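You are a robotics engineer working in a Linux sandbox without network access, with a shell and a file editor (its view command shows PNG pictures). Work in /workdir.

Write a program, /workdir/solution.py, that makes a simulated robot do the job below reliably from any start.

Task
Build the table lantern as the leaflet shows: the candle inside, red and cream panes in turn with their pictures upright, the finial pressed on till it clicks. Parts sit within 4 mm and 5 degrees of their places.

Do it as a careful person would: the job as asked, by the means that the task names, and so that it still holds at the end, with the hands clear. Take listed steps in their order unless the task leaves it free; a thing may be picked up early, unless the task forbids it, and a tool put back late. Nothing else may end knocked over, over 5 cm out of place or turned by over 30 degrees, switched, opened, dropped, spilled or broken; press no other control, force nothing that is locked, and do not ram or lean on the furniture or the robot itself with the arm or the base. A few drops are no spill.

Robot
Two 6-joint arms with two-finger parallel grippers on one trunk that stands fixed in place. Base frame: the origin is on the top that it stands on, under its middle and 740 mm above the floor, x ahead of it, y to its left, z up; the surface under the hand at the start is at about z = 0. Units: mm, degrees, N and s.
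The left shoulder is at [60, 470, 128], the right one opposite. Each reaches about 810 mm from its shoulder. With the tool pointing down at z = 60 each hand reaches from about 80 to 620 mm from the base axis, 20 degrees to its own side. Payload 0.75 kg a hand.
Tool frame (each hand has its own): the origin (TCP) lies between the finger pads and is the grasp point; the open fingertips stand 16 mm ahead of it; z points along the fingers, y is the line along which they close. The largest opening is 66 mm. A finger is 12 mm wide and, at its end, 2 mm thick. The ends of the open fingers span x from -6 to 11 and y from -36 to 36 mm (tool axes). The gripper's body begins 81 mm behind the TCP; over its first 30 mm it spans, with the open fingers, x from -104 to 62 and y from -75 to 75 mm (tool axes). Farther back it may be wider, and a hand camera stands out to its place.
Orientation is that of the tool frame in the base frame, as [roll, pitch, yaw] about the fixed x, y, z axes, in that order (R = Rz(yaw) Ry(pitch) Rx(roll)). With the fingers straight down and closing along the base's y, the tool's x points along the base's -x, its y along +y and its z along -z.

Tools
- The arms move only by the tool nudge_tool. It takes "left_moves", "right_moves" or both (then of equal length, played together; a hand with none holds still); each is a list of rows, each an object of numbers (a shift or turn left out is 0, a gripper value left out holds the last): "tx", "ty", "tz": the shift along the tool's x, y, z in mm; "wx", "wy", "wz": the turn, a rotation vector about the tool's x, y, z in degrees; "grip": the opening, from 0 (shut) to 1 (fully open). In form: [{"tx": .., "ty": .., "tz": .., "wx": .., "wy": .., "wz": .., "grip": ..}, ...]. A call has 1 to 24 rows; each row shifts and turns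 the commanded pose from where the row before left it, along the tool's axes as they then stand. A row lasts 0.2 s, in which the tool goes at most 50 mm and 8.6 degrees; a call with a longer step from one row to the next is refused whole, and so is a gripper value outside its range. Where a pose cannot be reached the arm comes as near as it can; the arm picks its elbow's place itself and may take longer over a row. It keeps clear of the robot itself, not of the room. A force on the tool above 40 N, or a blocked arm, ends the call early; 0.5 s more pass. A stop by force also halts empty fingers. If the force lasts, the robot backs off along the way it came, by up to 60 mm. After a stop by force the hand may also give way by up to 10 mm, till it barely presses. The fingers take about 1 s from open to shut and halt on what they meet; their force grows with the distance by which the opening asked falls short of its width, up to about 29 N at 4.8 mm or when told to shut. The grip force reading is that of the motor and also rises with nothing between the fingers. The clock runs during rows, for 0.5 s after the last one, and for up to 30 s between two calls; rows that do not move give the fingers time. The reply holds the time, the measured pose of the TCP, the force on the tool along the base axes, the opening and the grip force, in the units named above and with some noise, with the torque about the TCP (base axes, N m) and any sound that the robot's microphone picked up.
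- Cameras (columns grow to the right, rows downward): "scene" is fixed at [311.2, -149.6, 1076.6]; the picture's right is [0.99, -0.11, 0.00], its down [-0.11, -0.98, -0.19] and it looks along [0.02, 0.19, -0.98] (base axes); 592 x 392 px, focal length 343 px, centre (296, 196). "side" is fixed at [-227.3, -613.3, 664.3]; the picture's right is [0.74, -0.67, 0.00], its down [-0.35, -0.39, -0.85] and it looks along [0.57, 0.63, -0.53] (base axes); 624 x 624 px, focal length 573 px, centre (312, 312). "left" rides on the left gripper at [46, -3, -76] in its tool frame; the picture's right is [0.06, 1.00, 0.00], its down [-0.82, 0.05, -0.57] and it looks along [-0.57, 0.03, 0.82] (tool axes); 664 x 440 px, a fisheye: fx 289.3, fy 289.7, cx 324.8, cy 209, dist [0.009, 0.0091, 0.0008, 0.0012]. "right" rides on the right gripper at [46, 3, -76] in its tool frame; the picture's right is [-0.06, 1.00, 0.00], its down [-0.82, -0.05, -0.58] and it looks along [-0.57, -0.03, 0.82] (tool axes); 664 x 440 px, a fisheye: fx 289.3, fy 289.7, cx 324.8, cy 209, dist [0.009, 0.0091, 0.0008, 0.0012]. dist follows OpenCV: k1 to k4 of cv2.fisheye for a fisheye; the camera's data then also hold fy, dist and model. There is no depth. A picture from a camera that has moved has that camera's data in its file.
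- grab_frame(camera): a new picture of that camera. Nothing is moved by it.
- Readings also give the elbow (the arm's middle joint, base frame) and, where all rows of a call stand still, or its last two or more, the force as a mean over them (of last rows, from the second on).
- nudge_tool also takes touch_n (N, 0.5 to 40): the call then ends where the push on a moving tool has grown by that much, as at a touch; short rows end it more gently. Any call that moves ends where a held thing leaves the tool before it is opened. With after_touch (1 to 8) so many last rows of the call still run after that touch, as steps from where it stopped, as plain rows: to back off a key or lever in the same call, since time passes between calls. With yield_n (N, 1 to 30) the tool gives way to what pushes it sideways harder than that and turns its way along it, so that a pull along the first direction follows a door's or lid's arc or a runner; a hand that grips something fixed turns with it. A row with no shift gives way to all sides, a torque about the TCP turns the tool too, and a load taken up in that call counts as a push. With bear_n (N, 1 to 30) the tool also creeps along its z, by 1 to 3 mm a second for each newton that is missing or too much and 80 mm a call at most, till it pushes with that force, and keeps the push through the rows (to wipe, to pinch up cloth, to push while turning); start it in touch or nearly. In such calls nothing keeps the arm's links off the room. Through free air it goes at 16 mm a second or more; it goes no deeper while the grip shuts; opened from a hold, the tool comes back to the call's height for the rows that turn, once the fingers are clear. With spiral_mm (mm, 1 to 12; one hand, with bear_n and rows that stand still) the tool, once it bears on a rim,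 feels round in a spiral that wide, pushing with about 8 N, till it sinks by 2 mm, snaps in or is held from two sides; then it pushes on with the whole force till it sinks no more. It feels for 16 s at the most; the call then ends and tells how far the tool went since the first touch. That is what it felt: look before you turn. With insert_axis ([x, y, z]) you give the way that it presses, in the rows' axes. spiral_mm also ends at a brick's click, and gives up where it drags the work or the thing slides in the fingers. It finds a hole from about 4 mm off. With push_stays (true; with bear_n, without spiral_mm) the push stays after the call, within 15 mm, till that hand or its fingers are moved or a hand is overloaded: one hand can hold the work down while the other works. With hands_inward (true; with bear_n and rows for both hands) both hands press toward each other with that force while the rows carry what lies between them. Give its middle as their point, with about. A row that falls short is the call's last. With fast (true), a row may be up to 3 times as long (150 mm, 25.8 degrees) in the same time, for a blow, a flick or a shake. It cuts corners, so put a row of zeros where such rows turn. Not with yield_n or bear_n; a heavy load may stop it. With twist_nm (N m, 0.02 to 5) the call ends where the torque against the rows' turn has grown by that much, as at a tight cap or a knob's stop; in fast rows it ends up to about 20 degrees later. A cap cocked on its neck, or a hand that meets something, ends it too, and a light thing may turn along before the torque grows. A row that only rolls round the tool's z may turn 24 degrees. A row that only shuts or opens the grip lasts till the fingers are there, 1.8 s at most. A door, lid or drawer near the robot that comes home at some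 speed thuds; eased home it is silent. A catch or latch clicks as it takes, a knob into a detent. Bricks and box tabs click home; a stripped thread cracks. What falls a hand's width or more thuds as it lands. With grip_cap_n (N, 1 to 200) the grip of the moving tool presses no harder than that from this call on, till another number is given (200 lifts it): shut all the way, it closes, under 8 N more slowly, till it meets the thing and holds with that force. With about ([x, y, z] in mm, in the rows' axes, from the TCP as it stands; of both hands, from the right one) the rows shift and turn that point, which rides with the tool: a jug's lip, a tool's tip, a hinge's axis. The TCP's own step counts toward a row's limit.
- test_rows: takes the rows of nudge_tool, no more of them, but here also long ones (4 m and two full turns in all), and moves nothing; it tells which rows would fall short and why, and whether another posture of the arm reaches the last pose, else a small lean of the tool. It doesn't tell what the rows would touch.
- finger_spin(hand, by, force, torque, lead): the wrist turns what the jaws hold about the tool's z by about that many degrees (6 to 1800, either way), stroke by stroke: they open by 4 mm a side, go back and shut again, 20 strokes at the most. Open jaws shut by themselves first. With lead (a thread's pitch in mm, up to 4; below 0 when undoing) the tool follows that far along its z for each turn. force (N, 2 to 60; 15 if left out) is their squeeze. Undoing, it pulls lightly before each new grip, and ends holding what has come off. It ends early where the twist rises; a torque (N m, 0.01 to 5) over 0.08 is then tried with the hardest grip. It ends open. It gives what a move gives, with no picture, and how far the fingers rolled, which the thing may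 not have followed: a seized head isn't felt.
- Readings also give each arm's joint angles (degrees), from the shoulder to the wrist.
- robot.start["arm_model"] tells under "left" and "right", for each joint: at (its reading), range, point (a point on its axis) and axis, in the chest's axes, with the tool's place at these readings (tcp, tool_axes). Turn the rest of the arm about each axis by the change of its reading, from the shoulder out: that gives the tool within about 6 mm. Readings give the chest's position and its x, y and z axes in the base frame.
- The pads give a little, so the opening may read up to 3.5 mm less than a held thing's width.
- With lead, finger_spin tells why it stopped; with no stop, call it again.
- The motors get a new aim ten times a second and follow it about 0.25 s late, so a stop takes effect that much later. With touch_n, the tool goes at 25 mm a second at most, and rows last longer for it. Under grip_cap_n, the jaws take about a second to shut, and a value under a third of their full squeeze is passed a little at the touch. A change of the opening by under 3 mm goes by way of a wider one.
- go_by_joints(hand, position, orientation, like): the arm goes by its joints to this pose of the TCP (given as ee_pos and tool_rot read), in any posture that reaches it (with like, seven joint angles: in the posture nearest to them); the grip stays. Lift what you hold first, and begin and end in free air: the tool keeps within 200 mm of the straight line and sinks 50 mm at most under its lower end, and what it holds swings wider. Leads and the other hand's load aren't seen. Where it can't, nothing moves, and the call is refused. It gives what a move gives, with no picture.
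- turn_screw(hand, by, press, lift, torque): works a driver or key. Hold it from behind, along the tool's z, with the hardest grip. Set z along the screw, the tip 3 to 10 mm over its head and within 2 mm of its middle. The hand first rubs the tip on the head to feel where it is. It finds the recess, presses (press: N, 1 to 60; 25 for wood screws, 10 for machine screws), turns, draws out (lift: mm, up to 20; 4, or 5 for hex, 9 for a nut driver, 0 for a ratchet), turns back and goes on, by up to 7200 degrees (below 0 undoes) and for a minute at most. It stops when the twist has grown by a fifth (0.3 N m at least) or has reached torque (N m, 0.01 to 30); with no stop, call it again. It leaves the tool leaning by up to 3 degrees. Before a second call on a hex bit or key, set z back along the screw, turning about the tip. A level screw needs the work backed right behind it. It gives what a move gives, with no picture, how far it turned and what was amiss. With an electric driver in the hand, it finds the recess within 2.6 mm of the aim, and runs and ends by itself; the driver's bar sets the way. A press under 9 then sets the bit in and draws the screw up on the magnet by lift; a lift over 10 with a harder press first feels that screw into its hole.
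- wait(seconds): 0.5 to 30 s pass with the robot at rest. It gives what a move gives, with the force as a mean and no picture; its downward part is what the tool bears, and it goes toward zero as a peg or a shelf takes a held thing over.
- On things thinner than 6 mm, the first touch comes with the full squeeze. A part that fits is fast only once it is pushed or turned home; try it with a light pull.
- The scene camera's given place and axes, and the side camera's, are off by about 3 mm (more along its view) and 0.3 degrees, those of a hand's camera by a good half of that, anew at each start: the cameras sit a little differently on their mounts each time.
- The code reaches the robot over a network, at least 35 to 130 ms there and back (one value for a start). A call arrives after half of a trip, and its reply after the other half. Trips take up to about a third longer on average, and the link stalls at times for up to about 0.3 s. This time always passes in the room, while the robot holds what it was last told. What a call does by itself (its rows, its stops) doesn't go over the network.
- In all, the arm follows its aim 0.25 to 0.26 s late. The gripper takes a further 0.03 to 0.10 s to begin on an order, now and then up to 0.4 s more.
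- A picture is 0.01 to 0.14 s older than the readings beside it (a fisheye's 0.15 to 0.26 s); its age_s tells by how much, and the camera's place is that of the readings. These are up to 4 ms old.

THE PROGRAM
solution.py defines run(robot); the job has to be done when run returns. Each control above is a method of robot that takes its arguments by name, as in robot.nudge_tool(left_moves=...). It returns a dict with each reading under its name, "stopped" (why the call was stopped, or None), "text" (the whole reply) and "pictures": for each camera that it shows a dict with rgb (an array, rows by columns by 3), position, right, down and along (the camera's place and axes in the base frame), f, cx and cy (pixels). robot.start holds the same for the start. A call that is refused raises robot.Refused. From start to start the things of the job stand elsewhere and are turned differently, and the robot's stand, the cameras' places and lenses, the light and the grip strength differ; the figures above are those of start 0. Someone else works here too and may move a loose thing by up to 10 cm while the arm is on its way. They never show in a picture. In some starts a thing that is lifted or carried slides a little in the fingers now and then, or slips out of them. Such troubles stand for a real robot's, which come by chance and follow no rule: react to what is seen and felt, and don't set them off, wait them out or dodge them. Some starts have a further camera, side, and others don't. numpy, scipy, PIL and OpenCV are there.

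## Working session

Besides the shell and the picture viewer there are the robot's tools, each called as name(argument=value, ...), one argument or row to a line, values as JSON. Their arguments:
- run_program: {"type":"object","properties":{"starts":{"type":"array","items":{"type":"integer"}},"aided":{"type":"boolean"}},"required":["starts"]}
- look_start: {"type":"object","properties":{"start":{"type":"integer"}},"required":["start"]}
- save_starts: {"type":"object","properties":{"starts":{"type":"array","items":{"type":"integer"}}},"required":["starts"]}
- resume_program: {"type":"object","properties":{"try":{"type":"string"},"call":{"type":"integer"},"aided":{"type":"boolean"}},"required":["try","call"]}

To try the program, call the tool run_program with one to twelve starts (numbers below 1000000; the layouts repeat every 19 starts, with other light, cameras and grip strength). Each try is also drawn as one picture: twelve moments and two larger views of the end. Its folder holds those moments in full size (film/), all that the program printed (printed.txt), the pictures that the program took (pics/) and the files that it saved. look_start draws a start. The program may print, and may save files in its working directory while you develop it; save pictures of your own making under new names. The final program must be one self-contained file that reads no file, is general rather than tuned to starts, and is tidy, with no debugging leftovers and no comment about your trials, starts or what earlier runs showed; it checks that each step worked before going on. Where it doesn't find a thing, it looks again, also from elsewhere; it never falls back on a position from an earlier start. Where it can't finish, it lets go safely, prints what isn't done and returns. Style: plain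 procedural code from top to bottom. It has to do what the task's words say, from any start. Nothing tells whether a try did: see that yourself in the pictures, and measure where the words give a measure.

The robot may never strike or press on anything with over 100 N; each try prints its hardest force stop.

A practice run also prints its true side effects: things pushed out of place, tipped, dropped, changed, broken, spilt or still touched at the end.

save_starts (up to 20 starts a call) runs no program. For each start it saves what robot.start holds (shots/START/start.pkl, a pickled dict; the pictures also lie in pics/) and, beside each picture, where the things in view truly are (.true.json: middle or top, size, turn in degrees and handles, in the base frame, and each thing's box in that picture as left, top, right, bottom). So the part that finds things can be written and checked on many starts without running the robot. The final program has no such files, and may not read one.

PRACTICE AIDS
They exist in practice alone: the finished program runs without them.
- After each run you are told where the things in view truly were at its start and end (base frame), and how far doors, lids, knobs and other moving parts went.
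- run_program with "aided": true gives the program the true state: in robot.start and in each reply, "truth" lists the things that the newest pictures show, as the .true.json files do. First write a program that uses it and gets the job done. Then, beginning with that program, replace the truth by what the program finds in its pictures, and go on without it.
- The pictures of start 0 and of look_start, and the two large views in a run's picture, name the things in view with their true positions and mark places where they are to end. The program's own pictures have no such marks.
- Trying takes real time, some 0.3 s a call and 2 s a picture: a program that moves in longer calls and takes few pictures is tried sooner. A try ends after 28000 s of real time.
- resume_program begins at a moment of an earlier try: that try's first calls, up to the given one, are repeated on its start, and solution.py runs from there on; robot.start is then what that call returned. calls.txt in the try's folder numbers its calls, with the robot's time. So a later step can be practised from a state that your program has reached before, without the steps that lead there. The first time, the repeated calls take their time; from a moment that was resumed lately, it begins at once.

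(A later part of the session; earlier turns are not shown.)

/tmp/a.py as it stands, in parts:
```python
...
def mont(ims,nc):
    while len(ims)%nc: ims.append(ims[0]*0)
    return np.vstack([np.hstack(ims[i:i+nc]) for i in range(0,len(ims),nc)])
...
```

View /workdir/v/scene0.png

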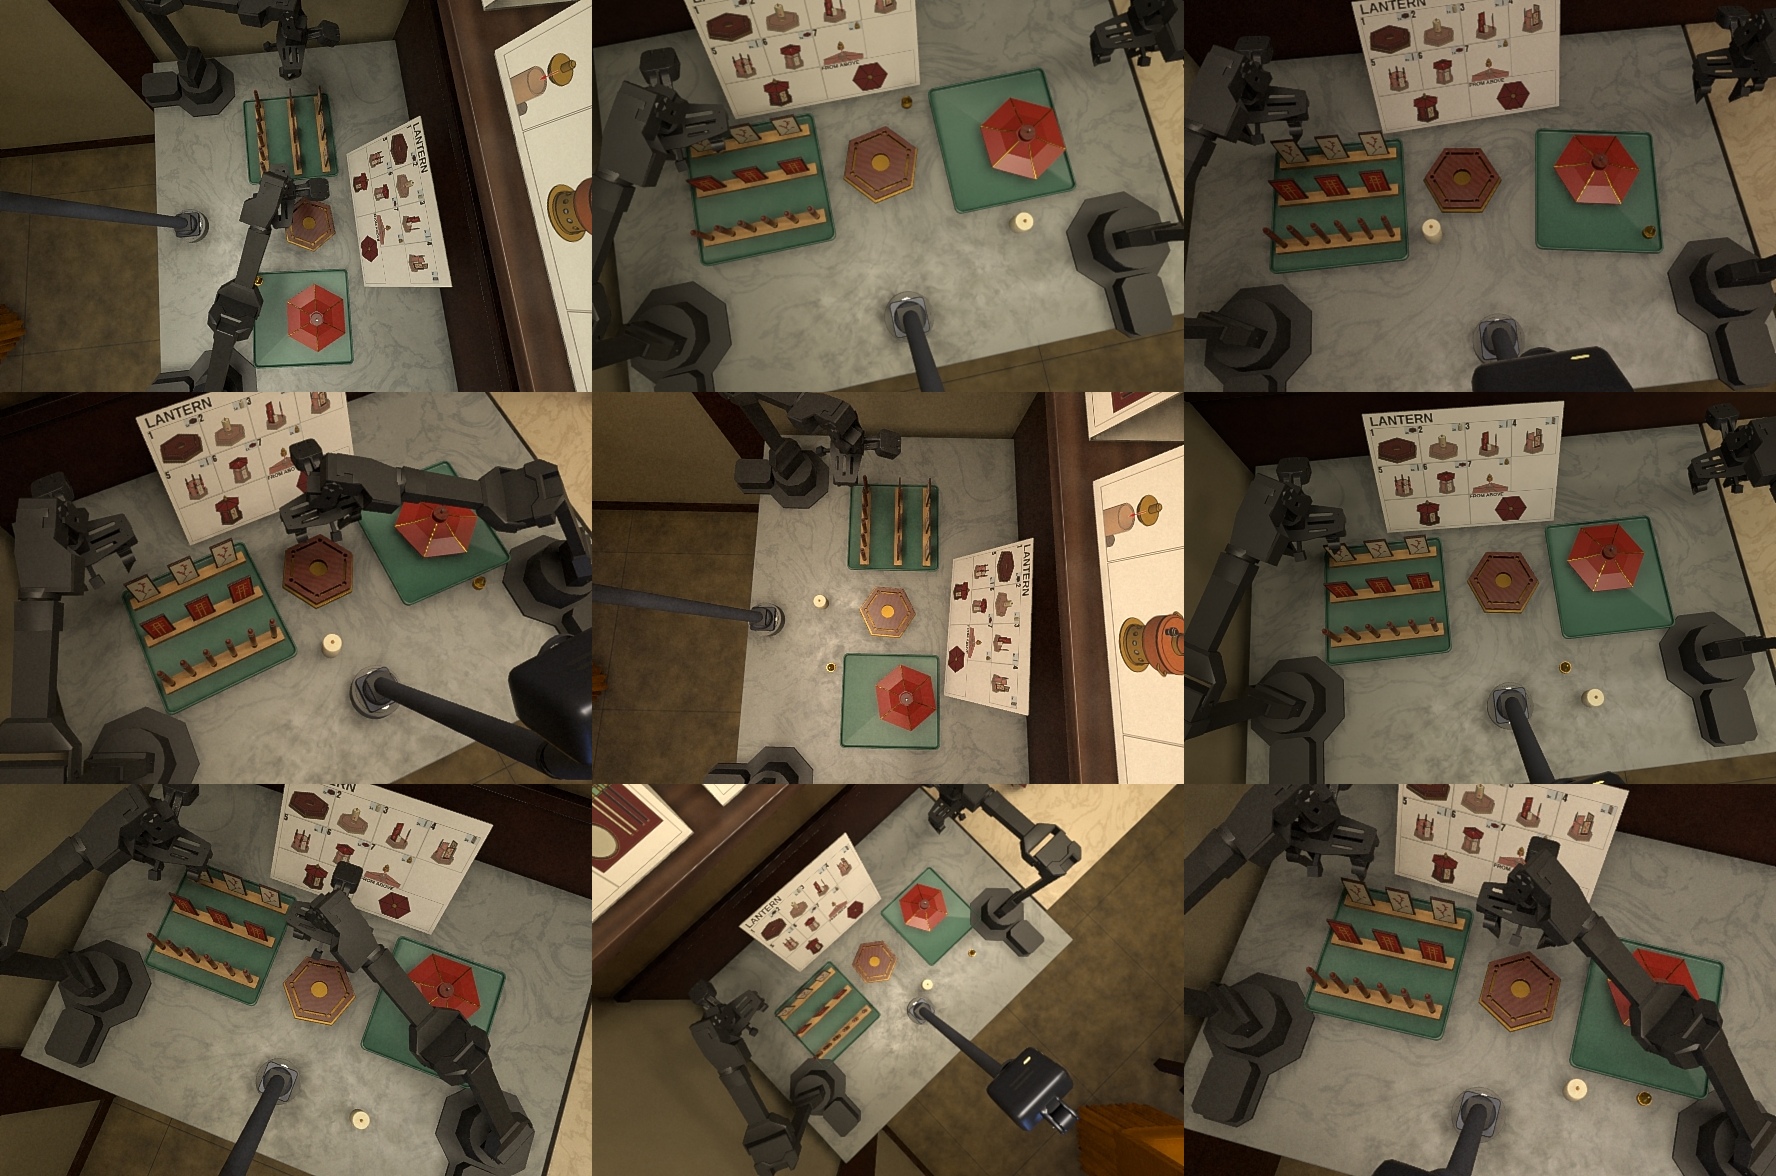

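View /workdir/v/leaf.png

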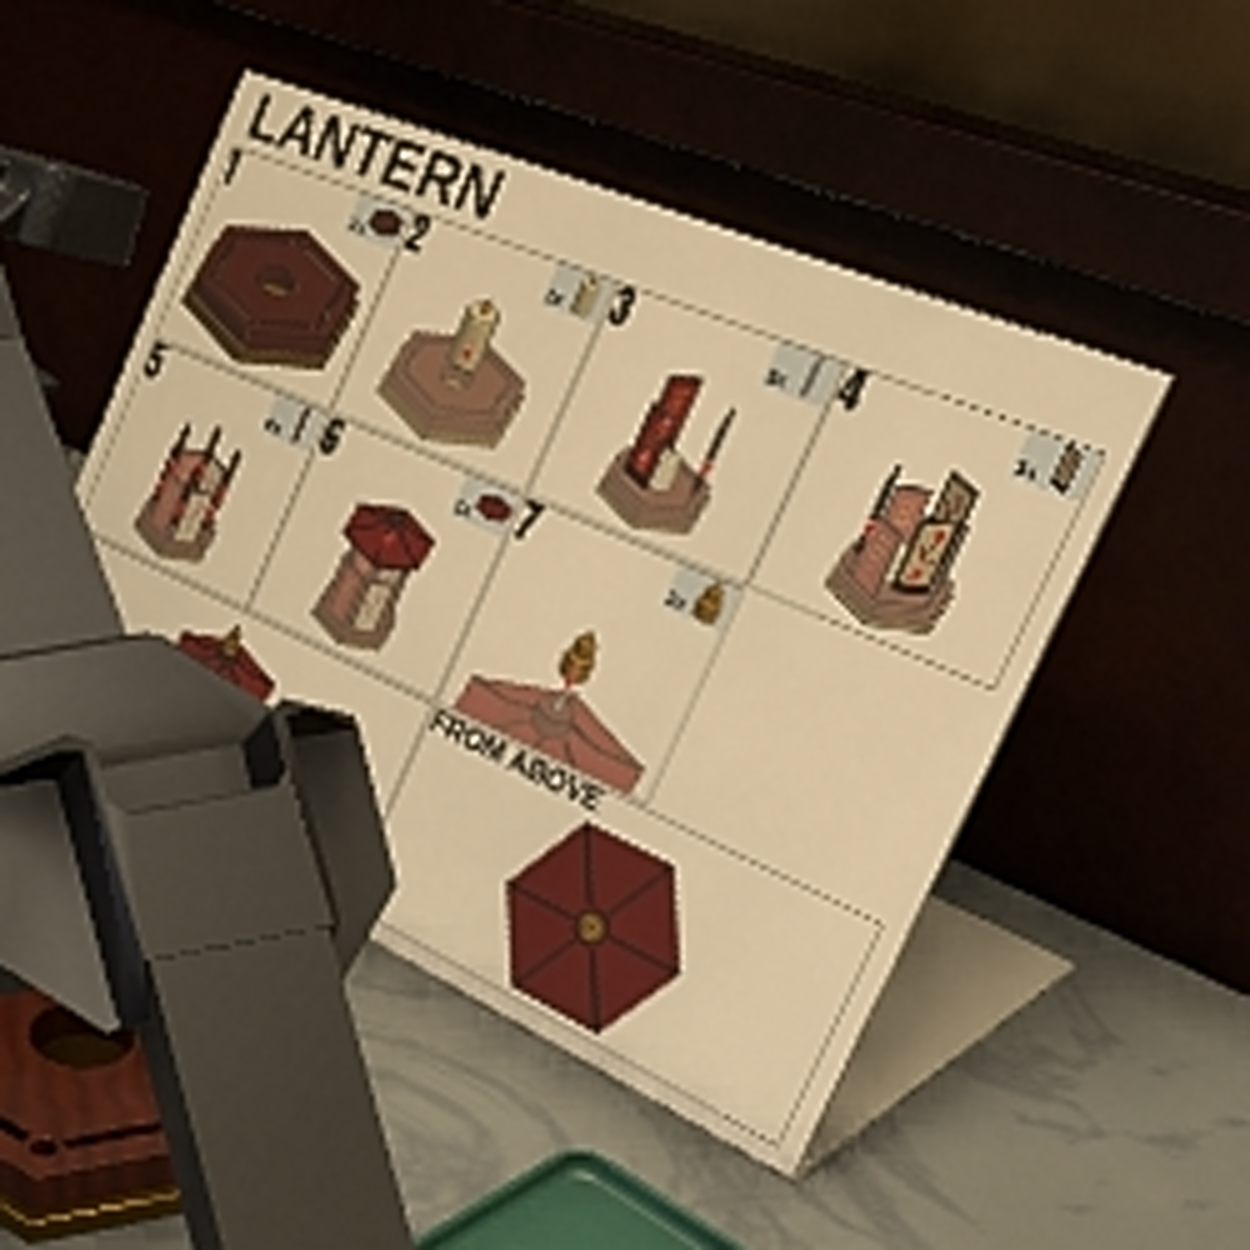

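```bash
cd /workdir; cat > lib0.py <<'E'
import numpy as np, cv2, pickle
from scipy.spatial.transform import Rotation as Rot
np.set_printoptions(precision=2,suppress=True,linewidth=200)
def rpy(a): return Rot.from_euler('xyz',a,degrees=True).as_matrix()
def down(yaw,pitch=0):
    return Rot.from_euler('z',yaw,degrees=True).as_matrix()@Rot.from_euler('y',-pitch,degrees=True).as_matrix()@np.diag([-1.,1,-1])
def pose(r,h): return np.array(r[h+'_ee_pos'],float),rpy(r[h+'_tool_rot'])
def rows(p0,R0,p1,R1,step=40,ang=7):
    rv=Rot.from_matrix(R0.T@R1).as_rotvec(degrees=True)
    n=int(max(1,np.ceil(np.linalg.norm(p1-p0)/step),np.ceil(np.linalg.norm(rv)/ang)))
    out=[];R=R0
    for i in range(n):
        t=R.T@(p1-p0)/n
        out.append(dict(tx=t[0],ty=t[1],tz=t[2],wx=rv[0]/n,wy=rv[1]/n,wz=rv[2]/n))
        R=R@Rot.from_rotvec(rv/n,degrees=True).as_matrix()
    return [{k:float(v) for k,v in r.items()} for r in out]
E
cat lib0.py > solution.py; cat >> solution.py <<'E'
def run(robot):
    r=robot.start
    log=[]
    cmd={h:pose(r,h) for h in('left','right')}
    def go(h,p,R):
        nonlocal r
        p=np.array(p,float)
        rw=rows(*cmd[h],p,R)
        while rw:
            r=robot.nudge_tool(**{h+'_moves':rw[:24]}); rw=rw[24:]
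        cmd[h]=(p,R)
        q,Q=pose(r,h)
        print(h,p,'err',q-p,Rot.from_matrix(Q@R.T).as_rotvec(degrees=True),r['stopped'],list(r['pictures']),r[h+'_contact_force'],r[h+'_joint angles'],r['time'])
    def pic(c):
        g=robot.grab_frame(camera=c); log.append(g); return g
    go('right',[330,-60,250],down(0,20)); print(r['text']); print(r.keys())
    g=pic('right'); print(g['text']); print(g.keys())
    go('right',[400,-60,230],down(0,25)); pic('right')
    go('right',[400,40,230],down(0,25)); pic('right')
    go('right',[330,-9,200],down(0,0)); pic('right')
    go('right',[330,-9,120],down(0,-20)); pic('right')
    go('right',[300,-9,60],down(0,-20)); pic('right')
    go('right',[300,-9,200],down(0,0))
    go('right',[300,-324,170],down(0,0)); pic('right')
    go('right',[290,-324,110],down(0,0)); pic('right')
    go('right',[290,-324,200],down(0,0))
    go('left',[220,260,200],down(0,0)); pic('left')
    go('left',[150,260,130],down(0,15)); pic('left')
    go('left',[150,260,200],down(0,0))
    go('left',[310,260,170],down(0,0)); pic('left')
    go('left',[390,260,160],down(0,0)); pic('left')
    pickle.dump(log,open('log.pkl','wb'))
E
```

```text
(no output)
```

run_program(
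  starts=[1],
  aided=true,
)

```text
start 1: the program ran to its end; ended at 23 s after 27 calls; force stops 0; side effects: none; picture: runs/002_start1/film.png
truly, at the start (base frame, mm): lantern plinth middle [329.0, -9.0, 13.0], turned -79.0 degrees; battery candle middle [139.0, -270.0, 38.0], turned 69.0 degrees; lantern post middle [241.0, 372.0, 69.0], turned -90.0 degrees; red pane middle [346.0, 350.0, 62.0], turned -90.0 degrees; lantern post middle [241.0, 327.0, 69.0], turned -90.0 degrees; cream pane middle [436.0, 350.0, 62.0], turned -90.0 degrees; lantern post middle [241.0, 282.0, 69.0], turned -90.0 degrees; red pane middle [346.0, 260.0, 62.0], turned -90.0 degrees; lantern post middle [241.0, 237.0, 69.0], turned -90.0 degrees; cream pane middle [436.0, 260.0, 62.0], turned -90.0 degrees; lantern post middle [241.0, 192.0, 69.0], turned -90.0 degrees; red pane middle [346.0, 170.0, 62.0], turned -90.0 degrees; lantern post middle [241.0, 147.0, 69.0], turned -90.0 degrees; cream pane middle [436.0, 170.0, 62.0], turned -90.0 degrees; lantern roof middle [320.0, -324.0, 41.0], turned 123.0 degrees; brass finial middle [456.0, -95.0, 20.0], turned 2.0 degrees
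truly, at the end (base frame, mm): lantern plinth middle [329.0, -9.0, 13.0], turned -79.0 degrees; battery candle middle [139.0, -270.0, 38.0], turned 69.0 degrees; lantern post middle [241.0, 372.0, 69.0], turned -90.0 degrees; red pane middle [346.0, 350.0, 62.0], turned -90.0 degrees; lantern post middle [241.0, 327.0, 69.0], turned -90.0 degrees; cream pane middle [436.0, 350.0, 62.0], turned -90.0 degrees; lantern post middle [241.0, 282.0, 69.0], turned -90.0 degrees; red pane middle [346.0, 260.0, 62.0], turned -90.0 degrees; lantern post middle [241.0, 237.0, 69.0], turned -90.0 degrees; cream pane middle [436.0, 260.0, 62.0], turned -90.0 degrees; lantern post middle [241.0, 192.0, 69.0], turned -90.0 degrees; red pane middle [346.0, 170.0, 62.0], turned -90.0 degrees; lantern post middle [241.0, 147.0, 69.0], turned -90.0 degrees; cream pane middle [436.0, 170.0, 62.0], turned -90.0 degrees; lantern roof middle [320.0, -324.0, 41.0], turned 123.0 degrees; brass finial middle [456.0, -95.0, 20.0], turned 2.0 degrees
, 128.0]
chest axes: [[1.0, 0.0, 0.0], [0.0, 1.0, 0.0], [0.0, 0.0, 1.0]]
dict_keys(['stopped', 'text', 'time', 'left_ee_pos', 'left_tool_rot', 'left_contact_force', 'left_wrist_torque', 'left_width', 'left_finger_force', 'left_joint angles', 'left_elbow', 'right_ee_pos', 'right_tool_rot', 'right_contact_force', 'right_wrist_torque', 'right_width', 'right_finger_force', 'right_joint angles', 'right_elbow', "right joints allow a turn about the tool's z of", 'chest position', 'chest axes', 'truth', 'pictures'])
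taken
dict_keys(['stopped', 'text', 'taken', 'truth', 'pictures'])
right [400. -60. 230.] err [-1.2 -3.3 -3.7] [-1.18  0.3  -0.25] None [] [-7.0, -9.2, -3.2] [58.1, 26.3, 0.0, 56.6, -21.5, 85.0, 57.7] 4.0
right [400.  40. 230.] err [ -1.7 -39.8  -6.2] [-1.36  0.19  0.17] None [] [-2.8, -5.9, -0.6] [61.8, 49.4, 0.0, 15.6, -22.8, 102.7, 53.7] 5.1
right [330.  -9. 200.] err [ -0.7 -38.1 -15.4] [-2.   0.1  0.2] None [] [7.7, 11.7, 2.1] [57.9, 32.0, 0.0, 51.7, -1.0, 98.1, 57.6] 6.7
right [330.  -9. 120.] err [  1.4 -40.2  -0.8] [-0.38 -1.2  -0.27] None [] [-2.6, -3.6, 1.0] [51.5, 40.2, 0.0, 51.7, 14.7, 99.9, 52.8] 8.0
right [300.  -9.  60.] err [  1.8 -43.2 -13.7] [-1.97  0.51  0.13] None [] [8.6, 11.9, -3.1] [53.7, 40.2, 0.0, 66.4, 15.3, 87.5, 51.3] 9.2
right [300.  -9. 200.] err [ -0.5 -39.5 -16.1] [-2.    0.7   0.11] None [] [0.3, 1.3, -3.5] [60.5, 27.9, 0.0, 58.7, -0.3, 95.6, 60.3] 10.7
right [ 300. -324.  170.] err [  1.5 -39.6  -0.4] [-0.5  0.1  0. ] None [] [5.6, 3.6, 2.6] [24.1, -16.6, 0.0, 118.7, -0.4, 78.2, 24.1] 13.1
right [ 290. -324.  110.] err [  1.9 -41.4   3.7] [-0.1 -0.6 -0. ] None [] [1.7, 0.1, 2.8] [24.5, -15.5, 0.0, 128.9, -0.3, 66.1, 24.6] 14.2
right [ 290. -324.  200.] err [ -0.2 -40.6  -6. ] [-0.6  0.4 -0.1] None [] [0.4, 0.0, -4.4] [24.9, -19.2, 0.0, 116.4, -0.3, 83.6, 25.0] 15.5
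left [220. 260. 200.] err [ 2.  -0.5  0.8] [ 0.3 -0.  -0.2] None [] [4.1, -5.2, 2.6] [52.5, -17.2, 0.0, 113.3, -0.1, 84.2, 52.3] 17.0
left [150. 260. 130.] err [ 1.7 -0.8  1.1] [0.1  0.   0.33] None [] [1.0, -6.9, 1.2] [79.3, -23.8, 0.0, 133.8, -15.9, 68.2, 85.3] 18.3
left [150. 260. 200.] err [ 0.   1.3 -2.5] [ 0.4 -0.7 -0.1] None [] [-1.0, 2.7, -4.7] [67.4, -24.7, 0.0, 120.1, -0.8, 84.7, 67.2] 19.7
left [310. 260. 170.] err [-2.9  3.7  0.4] [ 0.3  0.1 -0. ] None [] [-4.7, 4.1, -1.5] [40.0, -5.7, 0.0, 107.7, -0.2, 78.3, 40.0] 21.4
left [390. 260. 160.] err [-1.6  2.   0.2] [0.1 0.  0. ] None [] [-5.7, 4.6, -2.5] [32.4, 6.8, 0.0, 94.5, 0.0, 78.7, 32.3] 22.7
```

```bash
cd /workdir; ls runs runs/002_start1 runs/002_start1/pics; cat runs/002_start1/printed.txt | head -32; head -20 runs/002_start1/calls.txt
```

```text
runs:
002_start1

runs/002_start1:
calls.txt
film
film.png
log.pkl
pics
printed.txt
solution.py

runs/002_start1/pics:
000_left.json
000_left.png
000_right.json
000_right.png
000_scene.json
000_scene.png
000_side.json
000_side.png
002_right.json
002_right.png
004_right.json
004_right.png
007_right.json
007_right.png
009_right.json
009_right.png
011_right.json
011_right.png
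013_right.json
013_right.png
017_right.json
017_right.png
019_right.json
019_right.png
023_left.json
023_left.png
025_left.json
025_left.png
028_left.json
028_left.png
031_left.json
031_left.png
right [330. -60. 250.] err [-2.6 -1.6 -3.9] [-0.85 -0.01  0.39] None [] [-3.5, -8.7, -5.0] [64.1, 20.3, 0.0, 61.1, -18.2, 90.3, 62.1] 2.8
time: 2.8
left_ee_pos: [339.0, 287.8, 297.1]
left_tool_rot: [179.5, -0.6, 179.9]
left_contact_force: [1.3, -1.1, 2.0]
left_wrist_torque: [0.1, 0.04, 0.01]
left_width: 66.0
left_finger_force: 0.1
left_joint angles: [33.2, -3.0, 0.0, 80.3, -0.1, 103.6, 33.1]
left_elbow: [95.9, 446.0, 431.0]
right_ee_pos: [327.4, -61.6, 246.1]
right_tool_rot: [-179.1, 20.0, -179.3]
right_contact_force: [-3.5, -8.7, -5.0]
right_wrist_torque: [0.15, 0.0, 0.06]
right_width: 66.0
right_finger_force: 0.1
right_joint angles: [64.1, 20.3, 0.0, 61.1, -18.2, 90.3, 62.1]
right_elbow: [129.9, -326.0, 389.1]
right joints allow a turn about the tool's z of: [110.0, -230.0]
chest position: [-0.2, -0.0, 128.0]
chest axes: [[1.0, 0.0, 0.0], [0.0, 1.0, 0.0], [0.0, 0.0, 1.0]]
dict_keys(['stopped', 'text', 'time', 'left_ee_pos', 'left_tool_rot', 'left_contact_force', 'left_wrist_torque', 'left_width', 'left_finger_force', 'left_joint angles', 'left_elbow', 'right_ee_pos', 'right_tool_rot', 'right_contact_force', 'right_wrist_torque', 'right_width', 'right_finger_force', 'right_joint angles', 'right_elbow', "right joints allow a turn about the tool's z of", 'chest position', 'chest axes', 'truth', 'pictures'])
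taken
dict_keys(['stopped', 'text', 'taken', 'truth', 'pictures'])
right [400. -60. 230.] err [-1.2 -3.3 -3.7] [-1.18  0.3  -0.25] None [] [-7.0, -9.2, -3.2] [58.1, 26.3, 0.0, 56.6, -21.5, 85.0, 57.7] 4.0
right [400.  40. 230.] err [ -1.7 -39.8  -6.2] [-1.36  0.19  0.17] None [] [-2.8, -5.9, -0.6] [61.8, 49.4, 0.0, 15.6, -22.8, 102.7, 53.7] 5.1
right [330.  -9. 200.] err [ -0.7 -38.1 -15.4] [-2.   0.1  0.2] None [] [7.7, 11.7, 2.1] [57.9, 32.0, 0.0, 51.7, -1.0, 98.1, 57.6] 6.7
right [330.  -9. 120.] err [  1.4 -40.2  -0.8] [-0.38 -1.2  -0.27] None [] [-2.6, -3.6, 1.0] [51.5, 40.2, 0.0, 51.7, 14.7, 99.9, 52.8] 8.0
right [300.  -9.  60.] err [  1.8 -43.2 -13.7] [-1.97  0.51  0.13] None [] [8.6, 11.9, -3.1] [53.7, 40.2, 0.0, 66.4, 15.3, 87.5, 51.3] 9.2
right [300.  -9. 200.] err [ -0.5 -39.5 -16.1] [-2.    0.7   0.11] None [] [0.3, 1.3, -3.5] [60.5, 27.9, 0.0, 58.7, -0.3, 95.6, 60.3] 10.7
right [ 300. -324.  170.] err [  1.5 -39.6  -0.4] [-0.5  0.1  0. ] None [] [5.6, 3.6, 2.6] [24.1, -16.6, 0.0, 118.7, -0.4, 78.2, 24.1] 13.1
right [ 290. -324.  110.] err [  1.9 -41.4   3.7] [-0.1 -0.6 -0. ] None [] [1.7, 0.1, 2.8] [24.5, -15.5, 0.0, 128.9, -0.3, 66.1, 24.6] 14.2
1 2.8 s nudge_tool
2 2.9 s grab_frame
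3 4.0 s nudge_tool
4 4.1 s grab_frame
5 5.1 s nudge_tool
6 5.2 s grab_frame
7 6.7 s nudge_tool
8 6.8 s grab_frame
9 8.0 s nudge_tool
10 8.1 s grab_frame
11 9.2 s nudge_tool
12 9.3 s grab_frame
13 10.7 s nudge_tool
14 13.1 s nudge_tool
15 13.2 s grab_frame
16 14.2 s nudge_tool
17 14.3 s grab_frame
18 15.5 s nudge_tool
19 17.0 s nudge_tool
20 17.1 s grab_frame
```

```bash
cd /workdir; cat > mont.py <<'E'
import sys,cv2,numpy as np
# mont.py out ncols scale file[:x0,y0,x1,y1] ...
out,nc,sc=sys.argv[1],int(sys.argv[2]),float(sys.argv[3])
ims=[]
for a in sys.argv[4:]:
    f,_,c=a.partition(':'); im=cv2.imread(f)
    if c:
        x0,y0,x1,y1=map(int,c.split(',')); im=im[y0:y1,x0:x1]
    im=(255*(im/255.)**0.75).astype(np.uint8)
    ims.append(cv2.resize(im,None,fx=sc,fy=sc,interpolation=cv2.INTER_CUBIC if sc>=1 else cv2.INTER_AREA))
H=max(i.shape[0] for i in ims);W=max(i.shape[1] for i in ims)
ims=[cv2.copyMakeBorder(i,0,H-i.shape[0],0,W-i.shape[1],0) for i in ims]
while len(ims)%nc: ims.append(ims[0]*0)
cv2.imwrite(out,np.vstack([np.hstack(ims[i:i+nc]) for i in range(0,len(ims),nc)]))
E
P=runs/002_start1/pics; python3 mont.py v/a.png 1 3.5 $P/007_right.png:120,0,600,330;  python3 mont.py v/b.png 3 1 $P/009_right.png $P/011_right.png $P/013_right.png $P/017_right.png $P/019_right.png $P/023_left.png $P/025_left.png $P/028_left.png $P/031_left.png
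```

```text
(no output)
```

View /workdir/v/a.png

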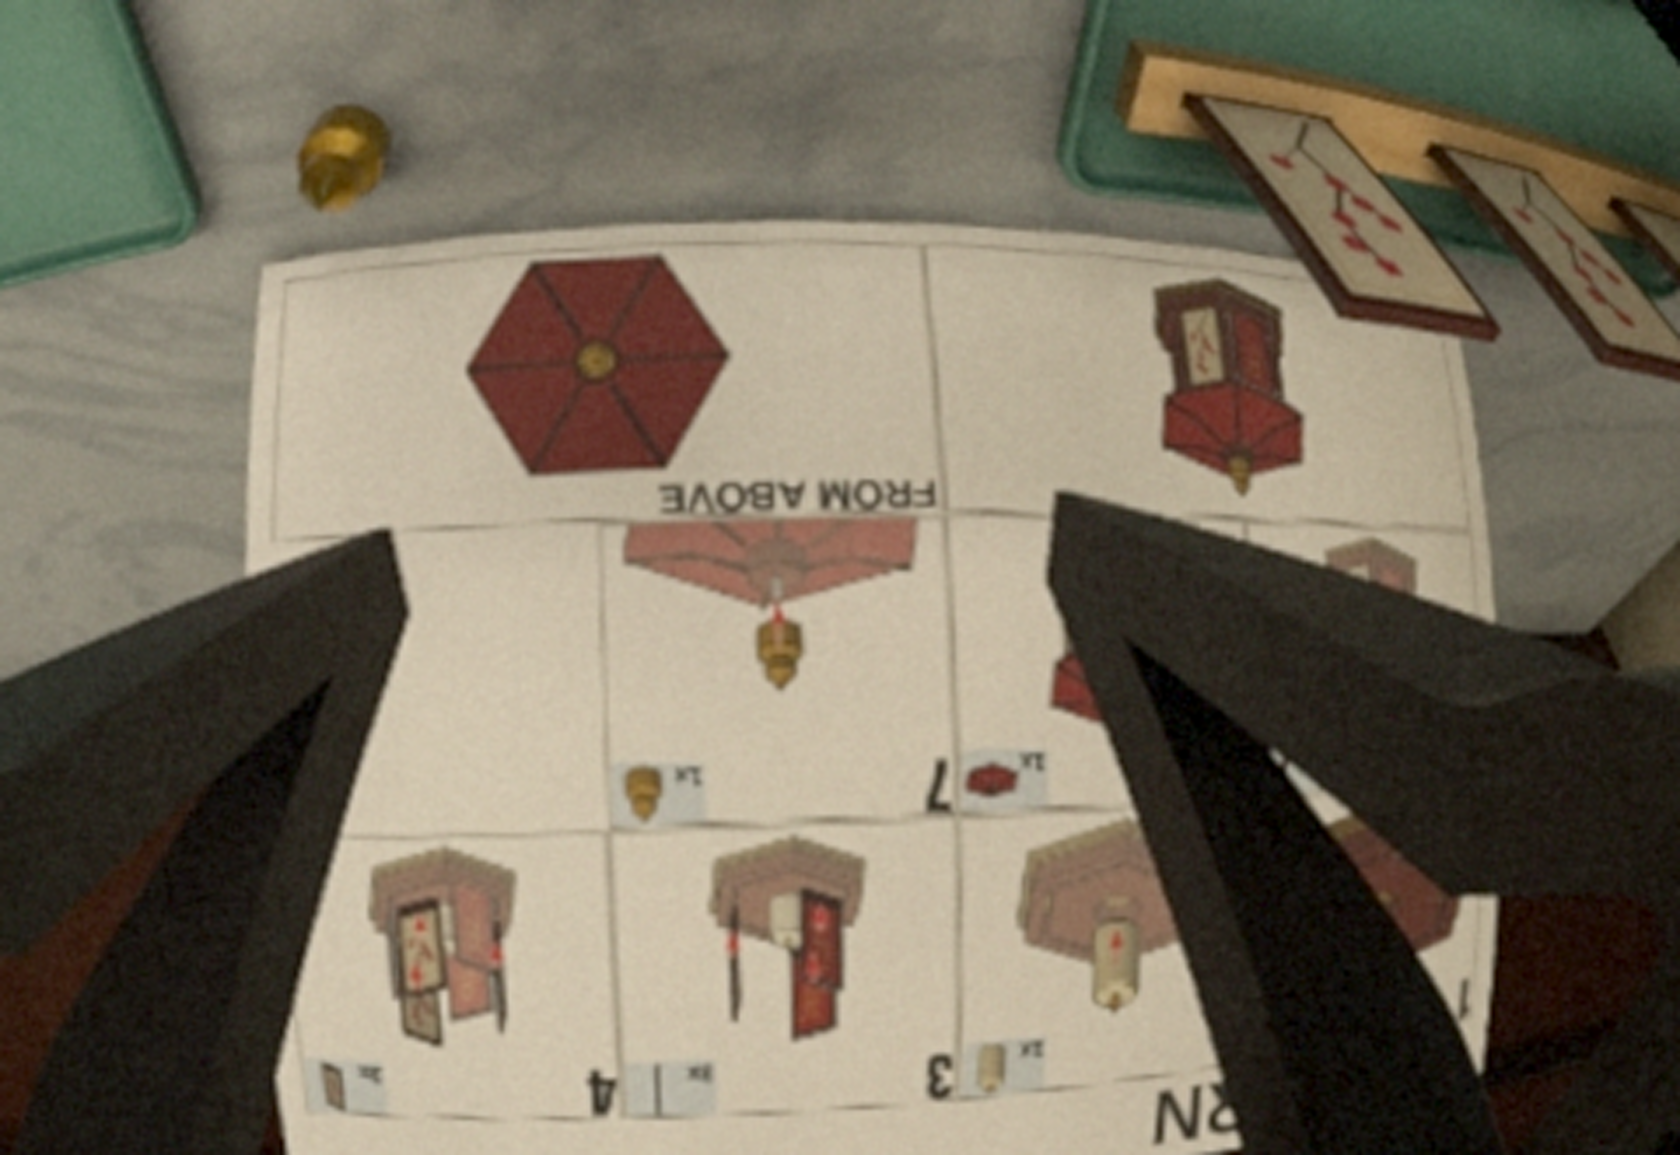

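View /workdir/v/b.png

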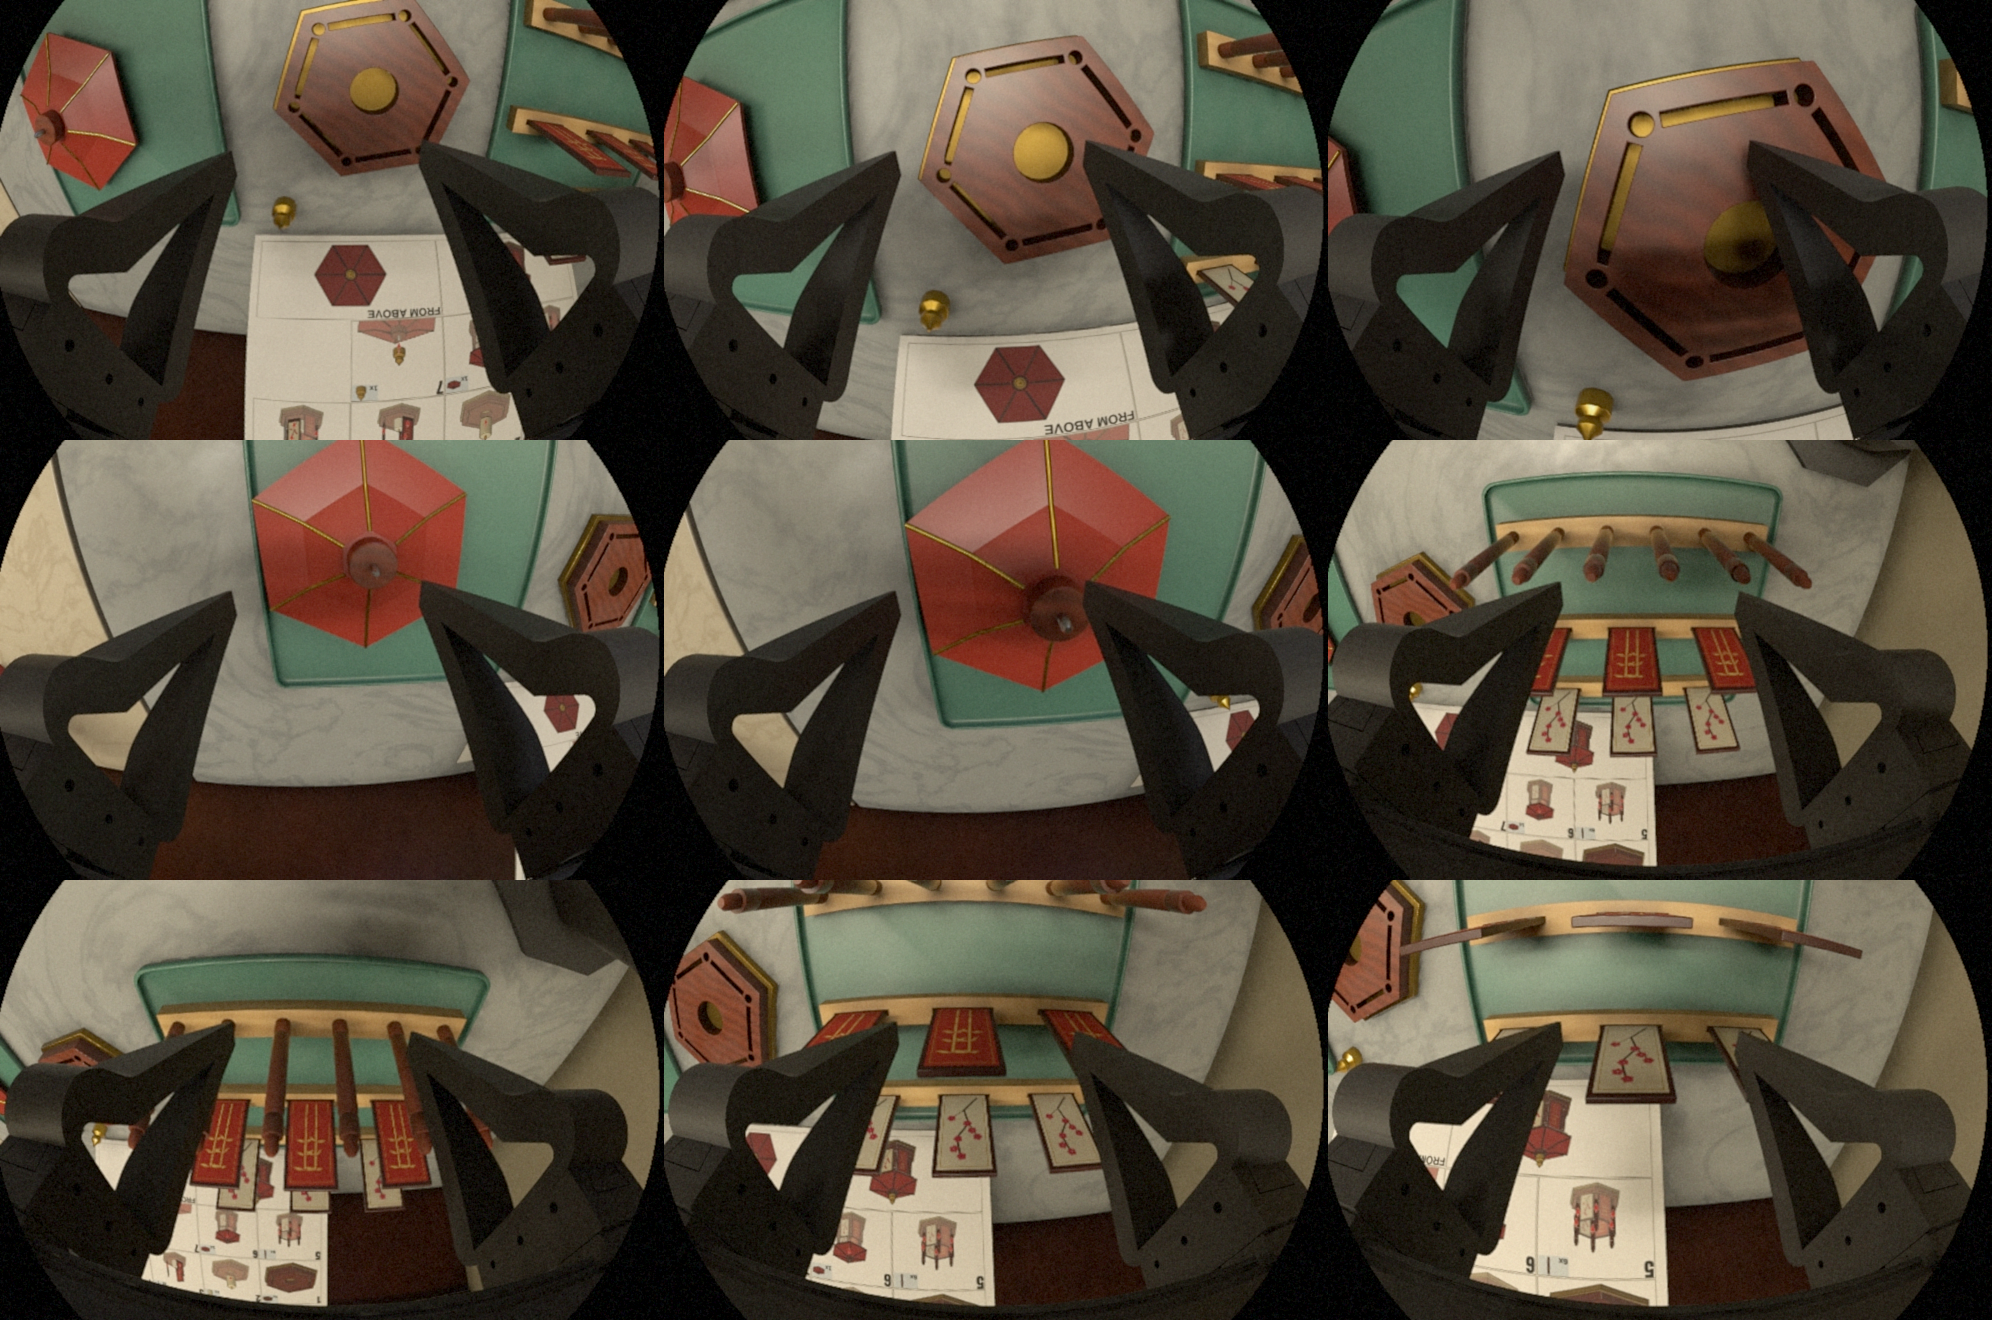

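```bash
cd /workdir; P=runs/002_start1/pics; python3 mont.py v/a.png 2 2.6 $P/013_right.png:220,40,580,400 $P/025_left.png:180,90,540,360 $P/019_right.png:200,0,560,280 $P/031_left.png:150,0,510,280; python3 - <<'E'
import json,glob
for i in range(19):
    t=json.load(open(f'/workdir/shots/{i}/pics/000_scene.true.json'))['things']
    print(i,set(x['tilt'] for x in t),len(t),end='; ')
E
```

```text
0 {0} 16; 1 {0} 16; 2 {0} 16; 3 {0} 16; 4 {0} 16; 5 {0} 16; 6 {0} 16; 7 {0} 16; 8 {0} 16; 9 {0} 16; 10 {0} 16; 11 {0} 16; 12 {0} 16; 13 {0} 16; 14 {0} 16; 15 {0} 16; 16 {0} 16; 17 {0} 16; 18 {0} 16; 
```

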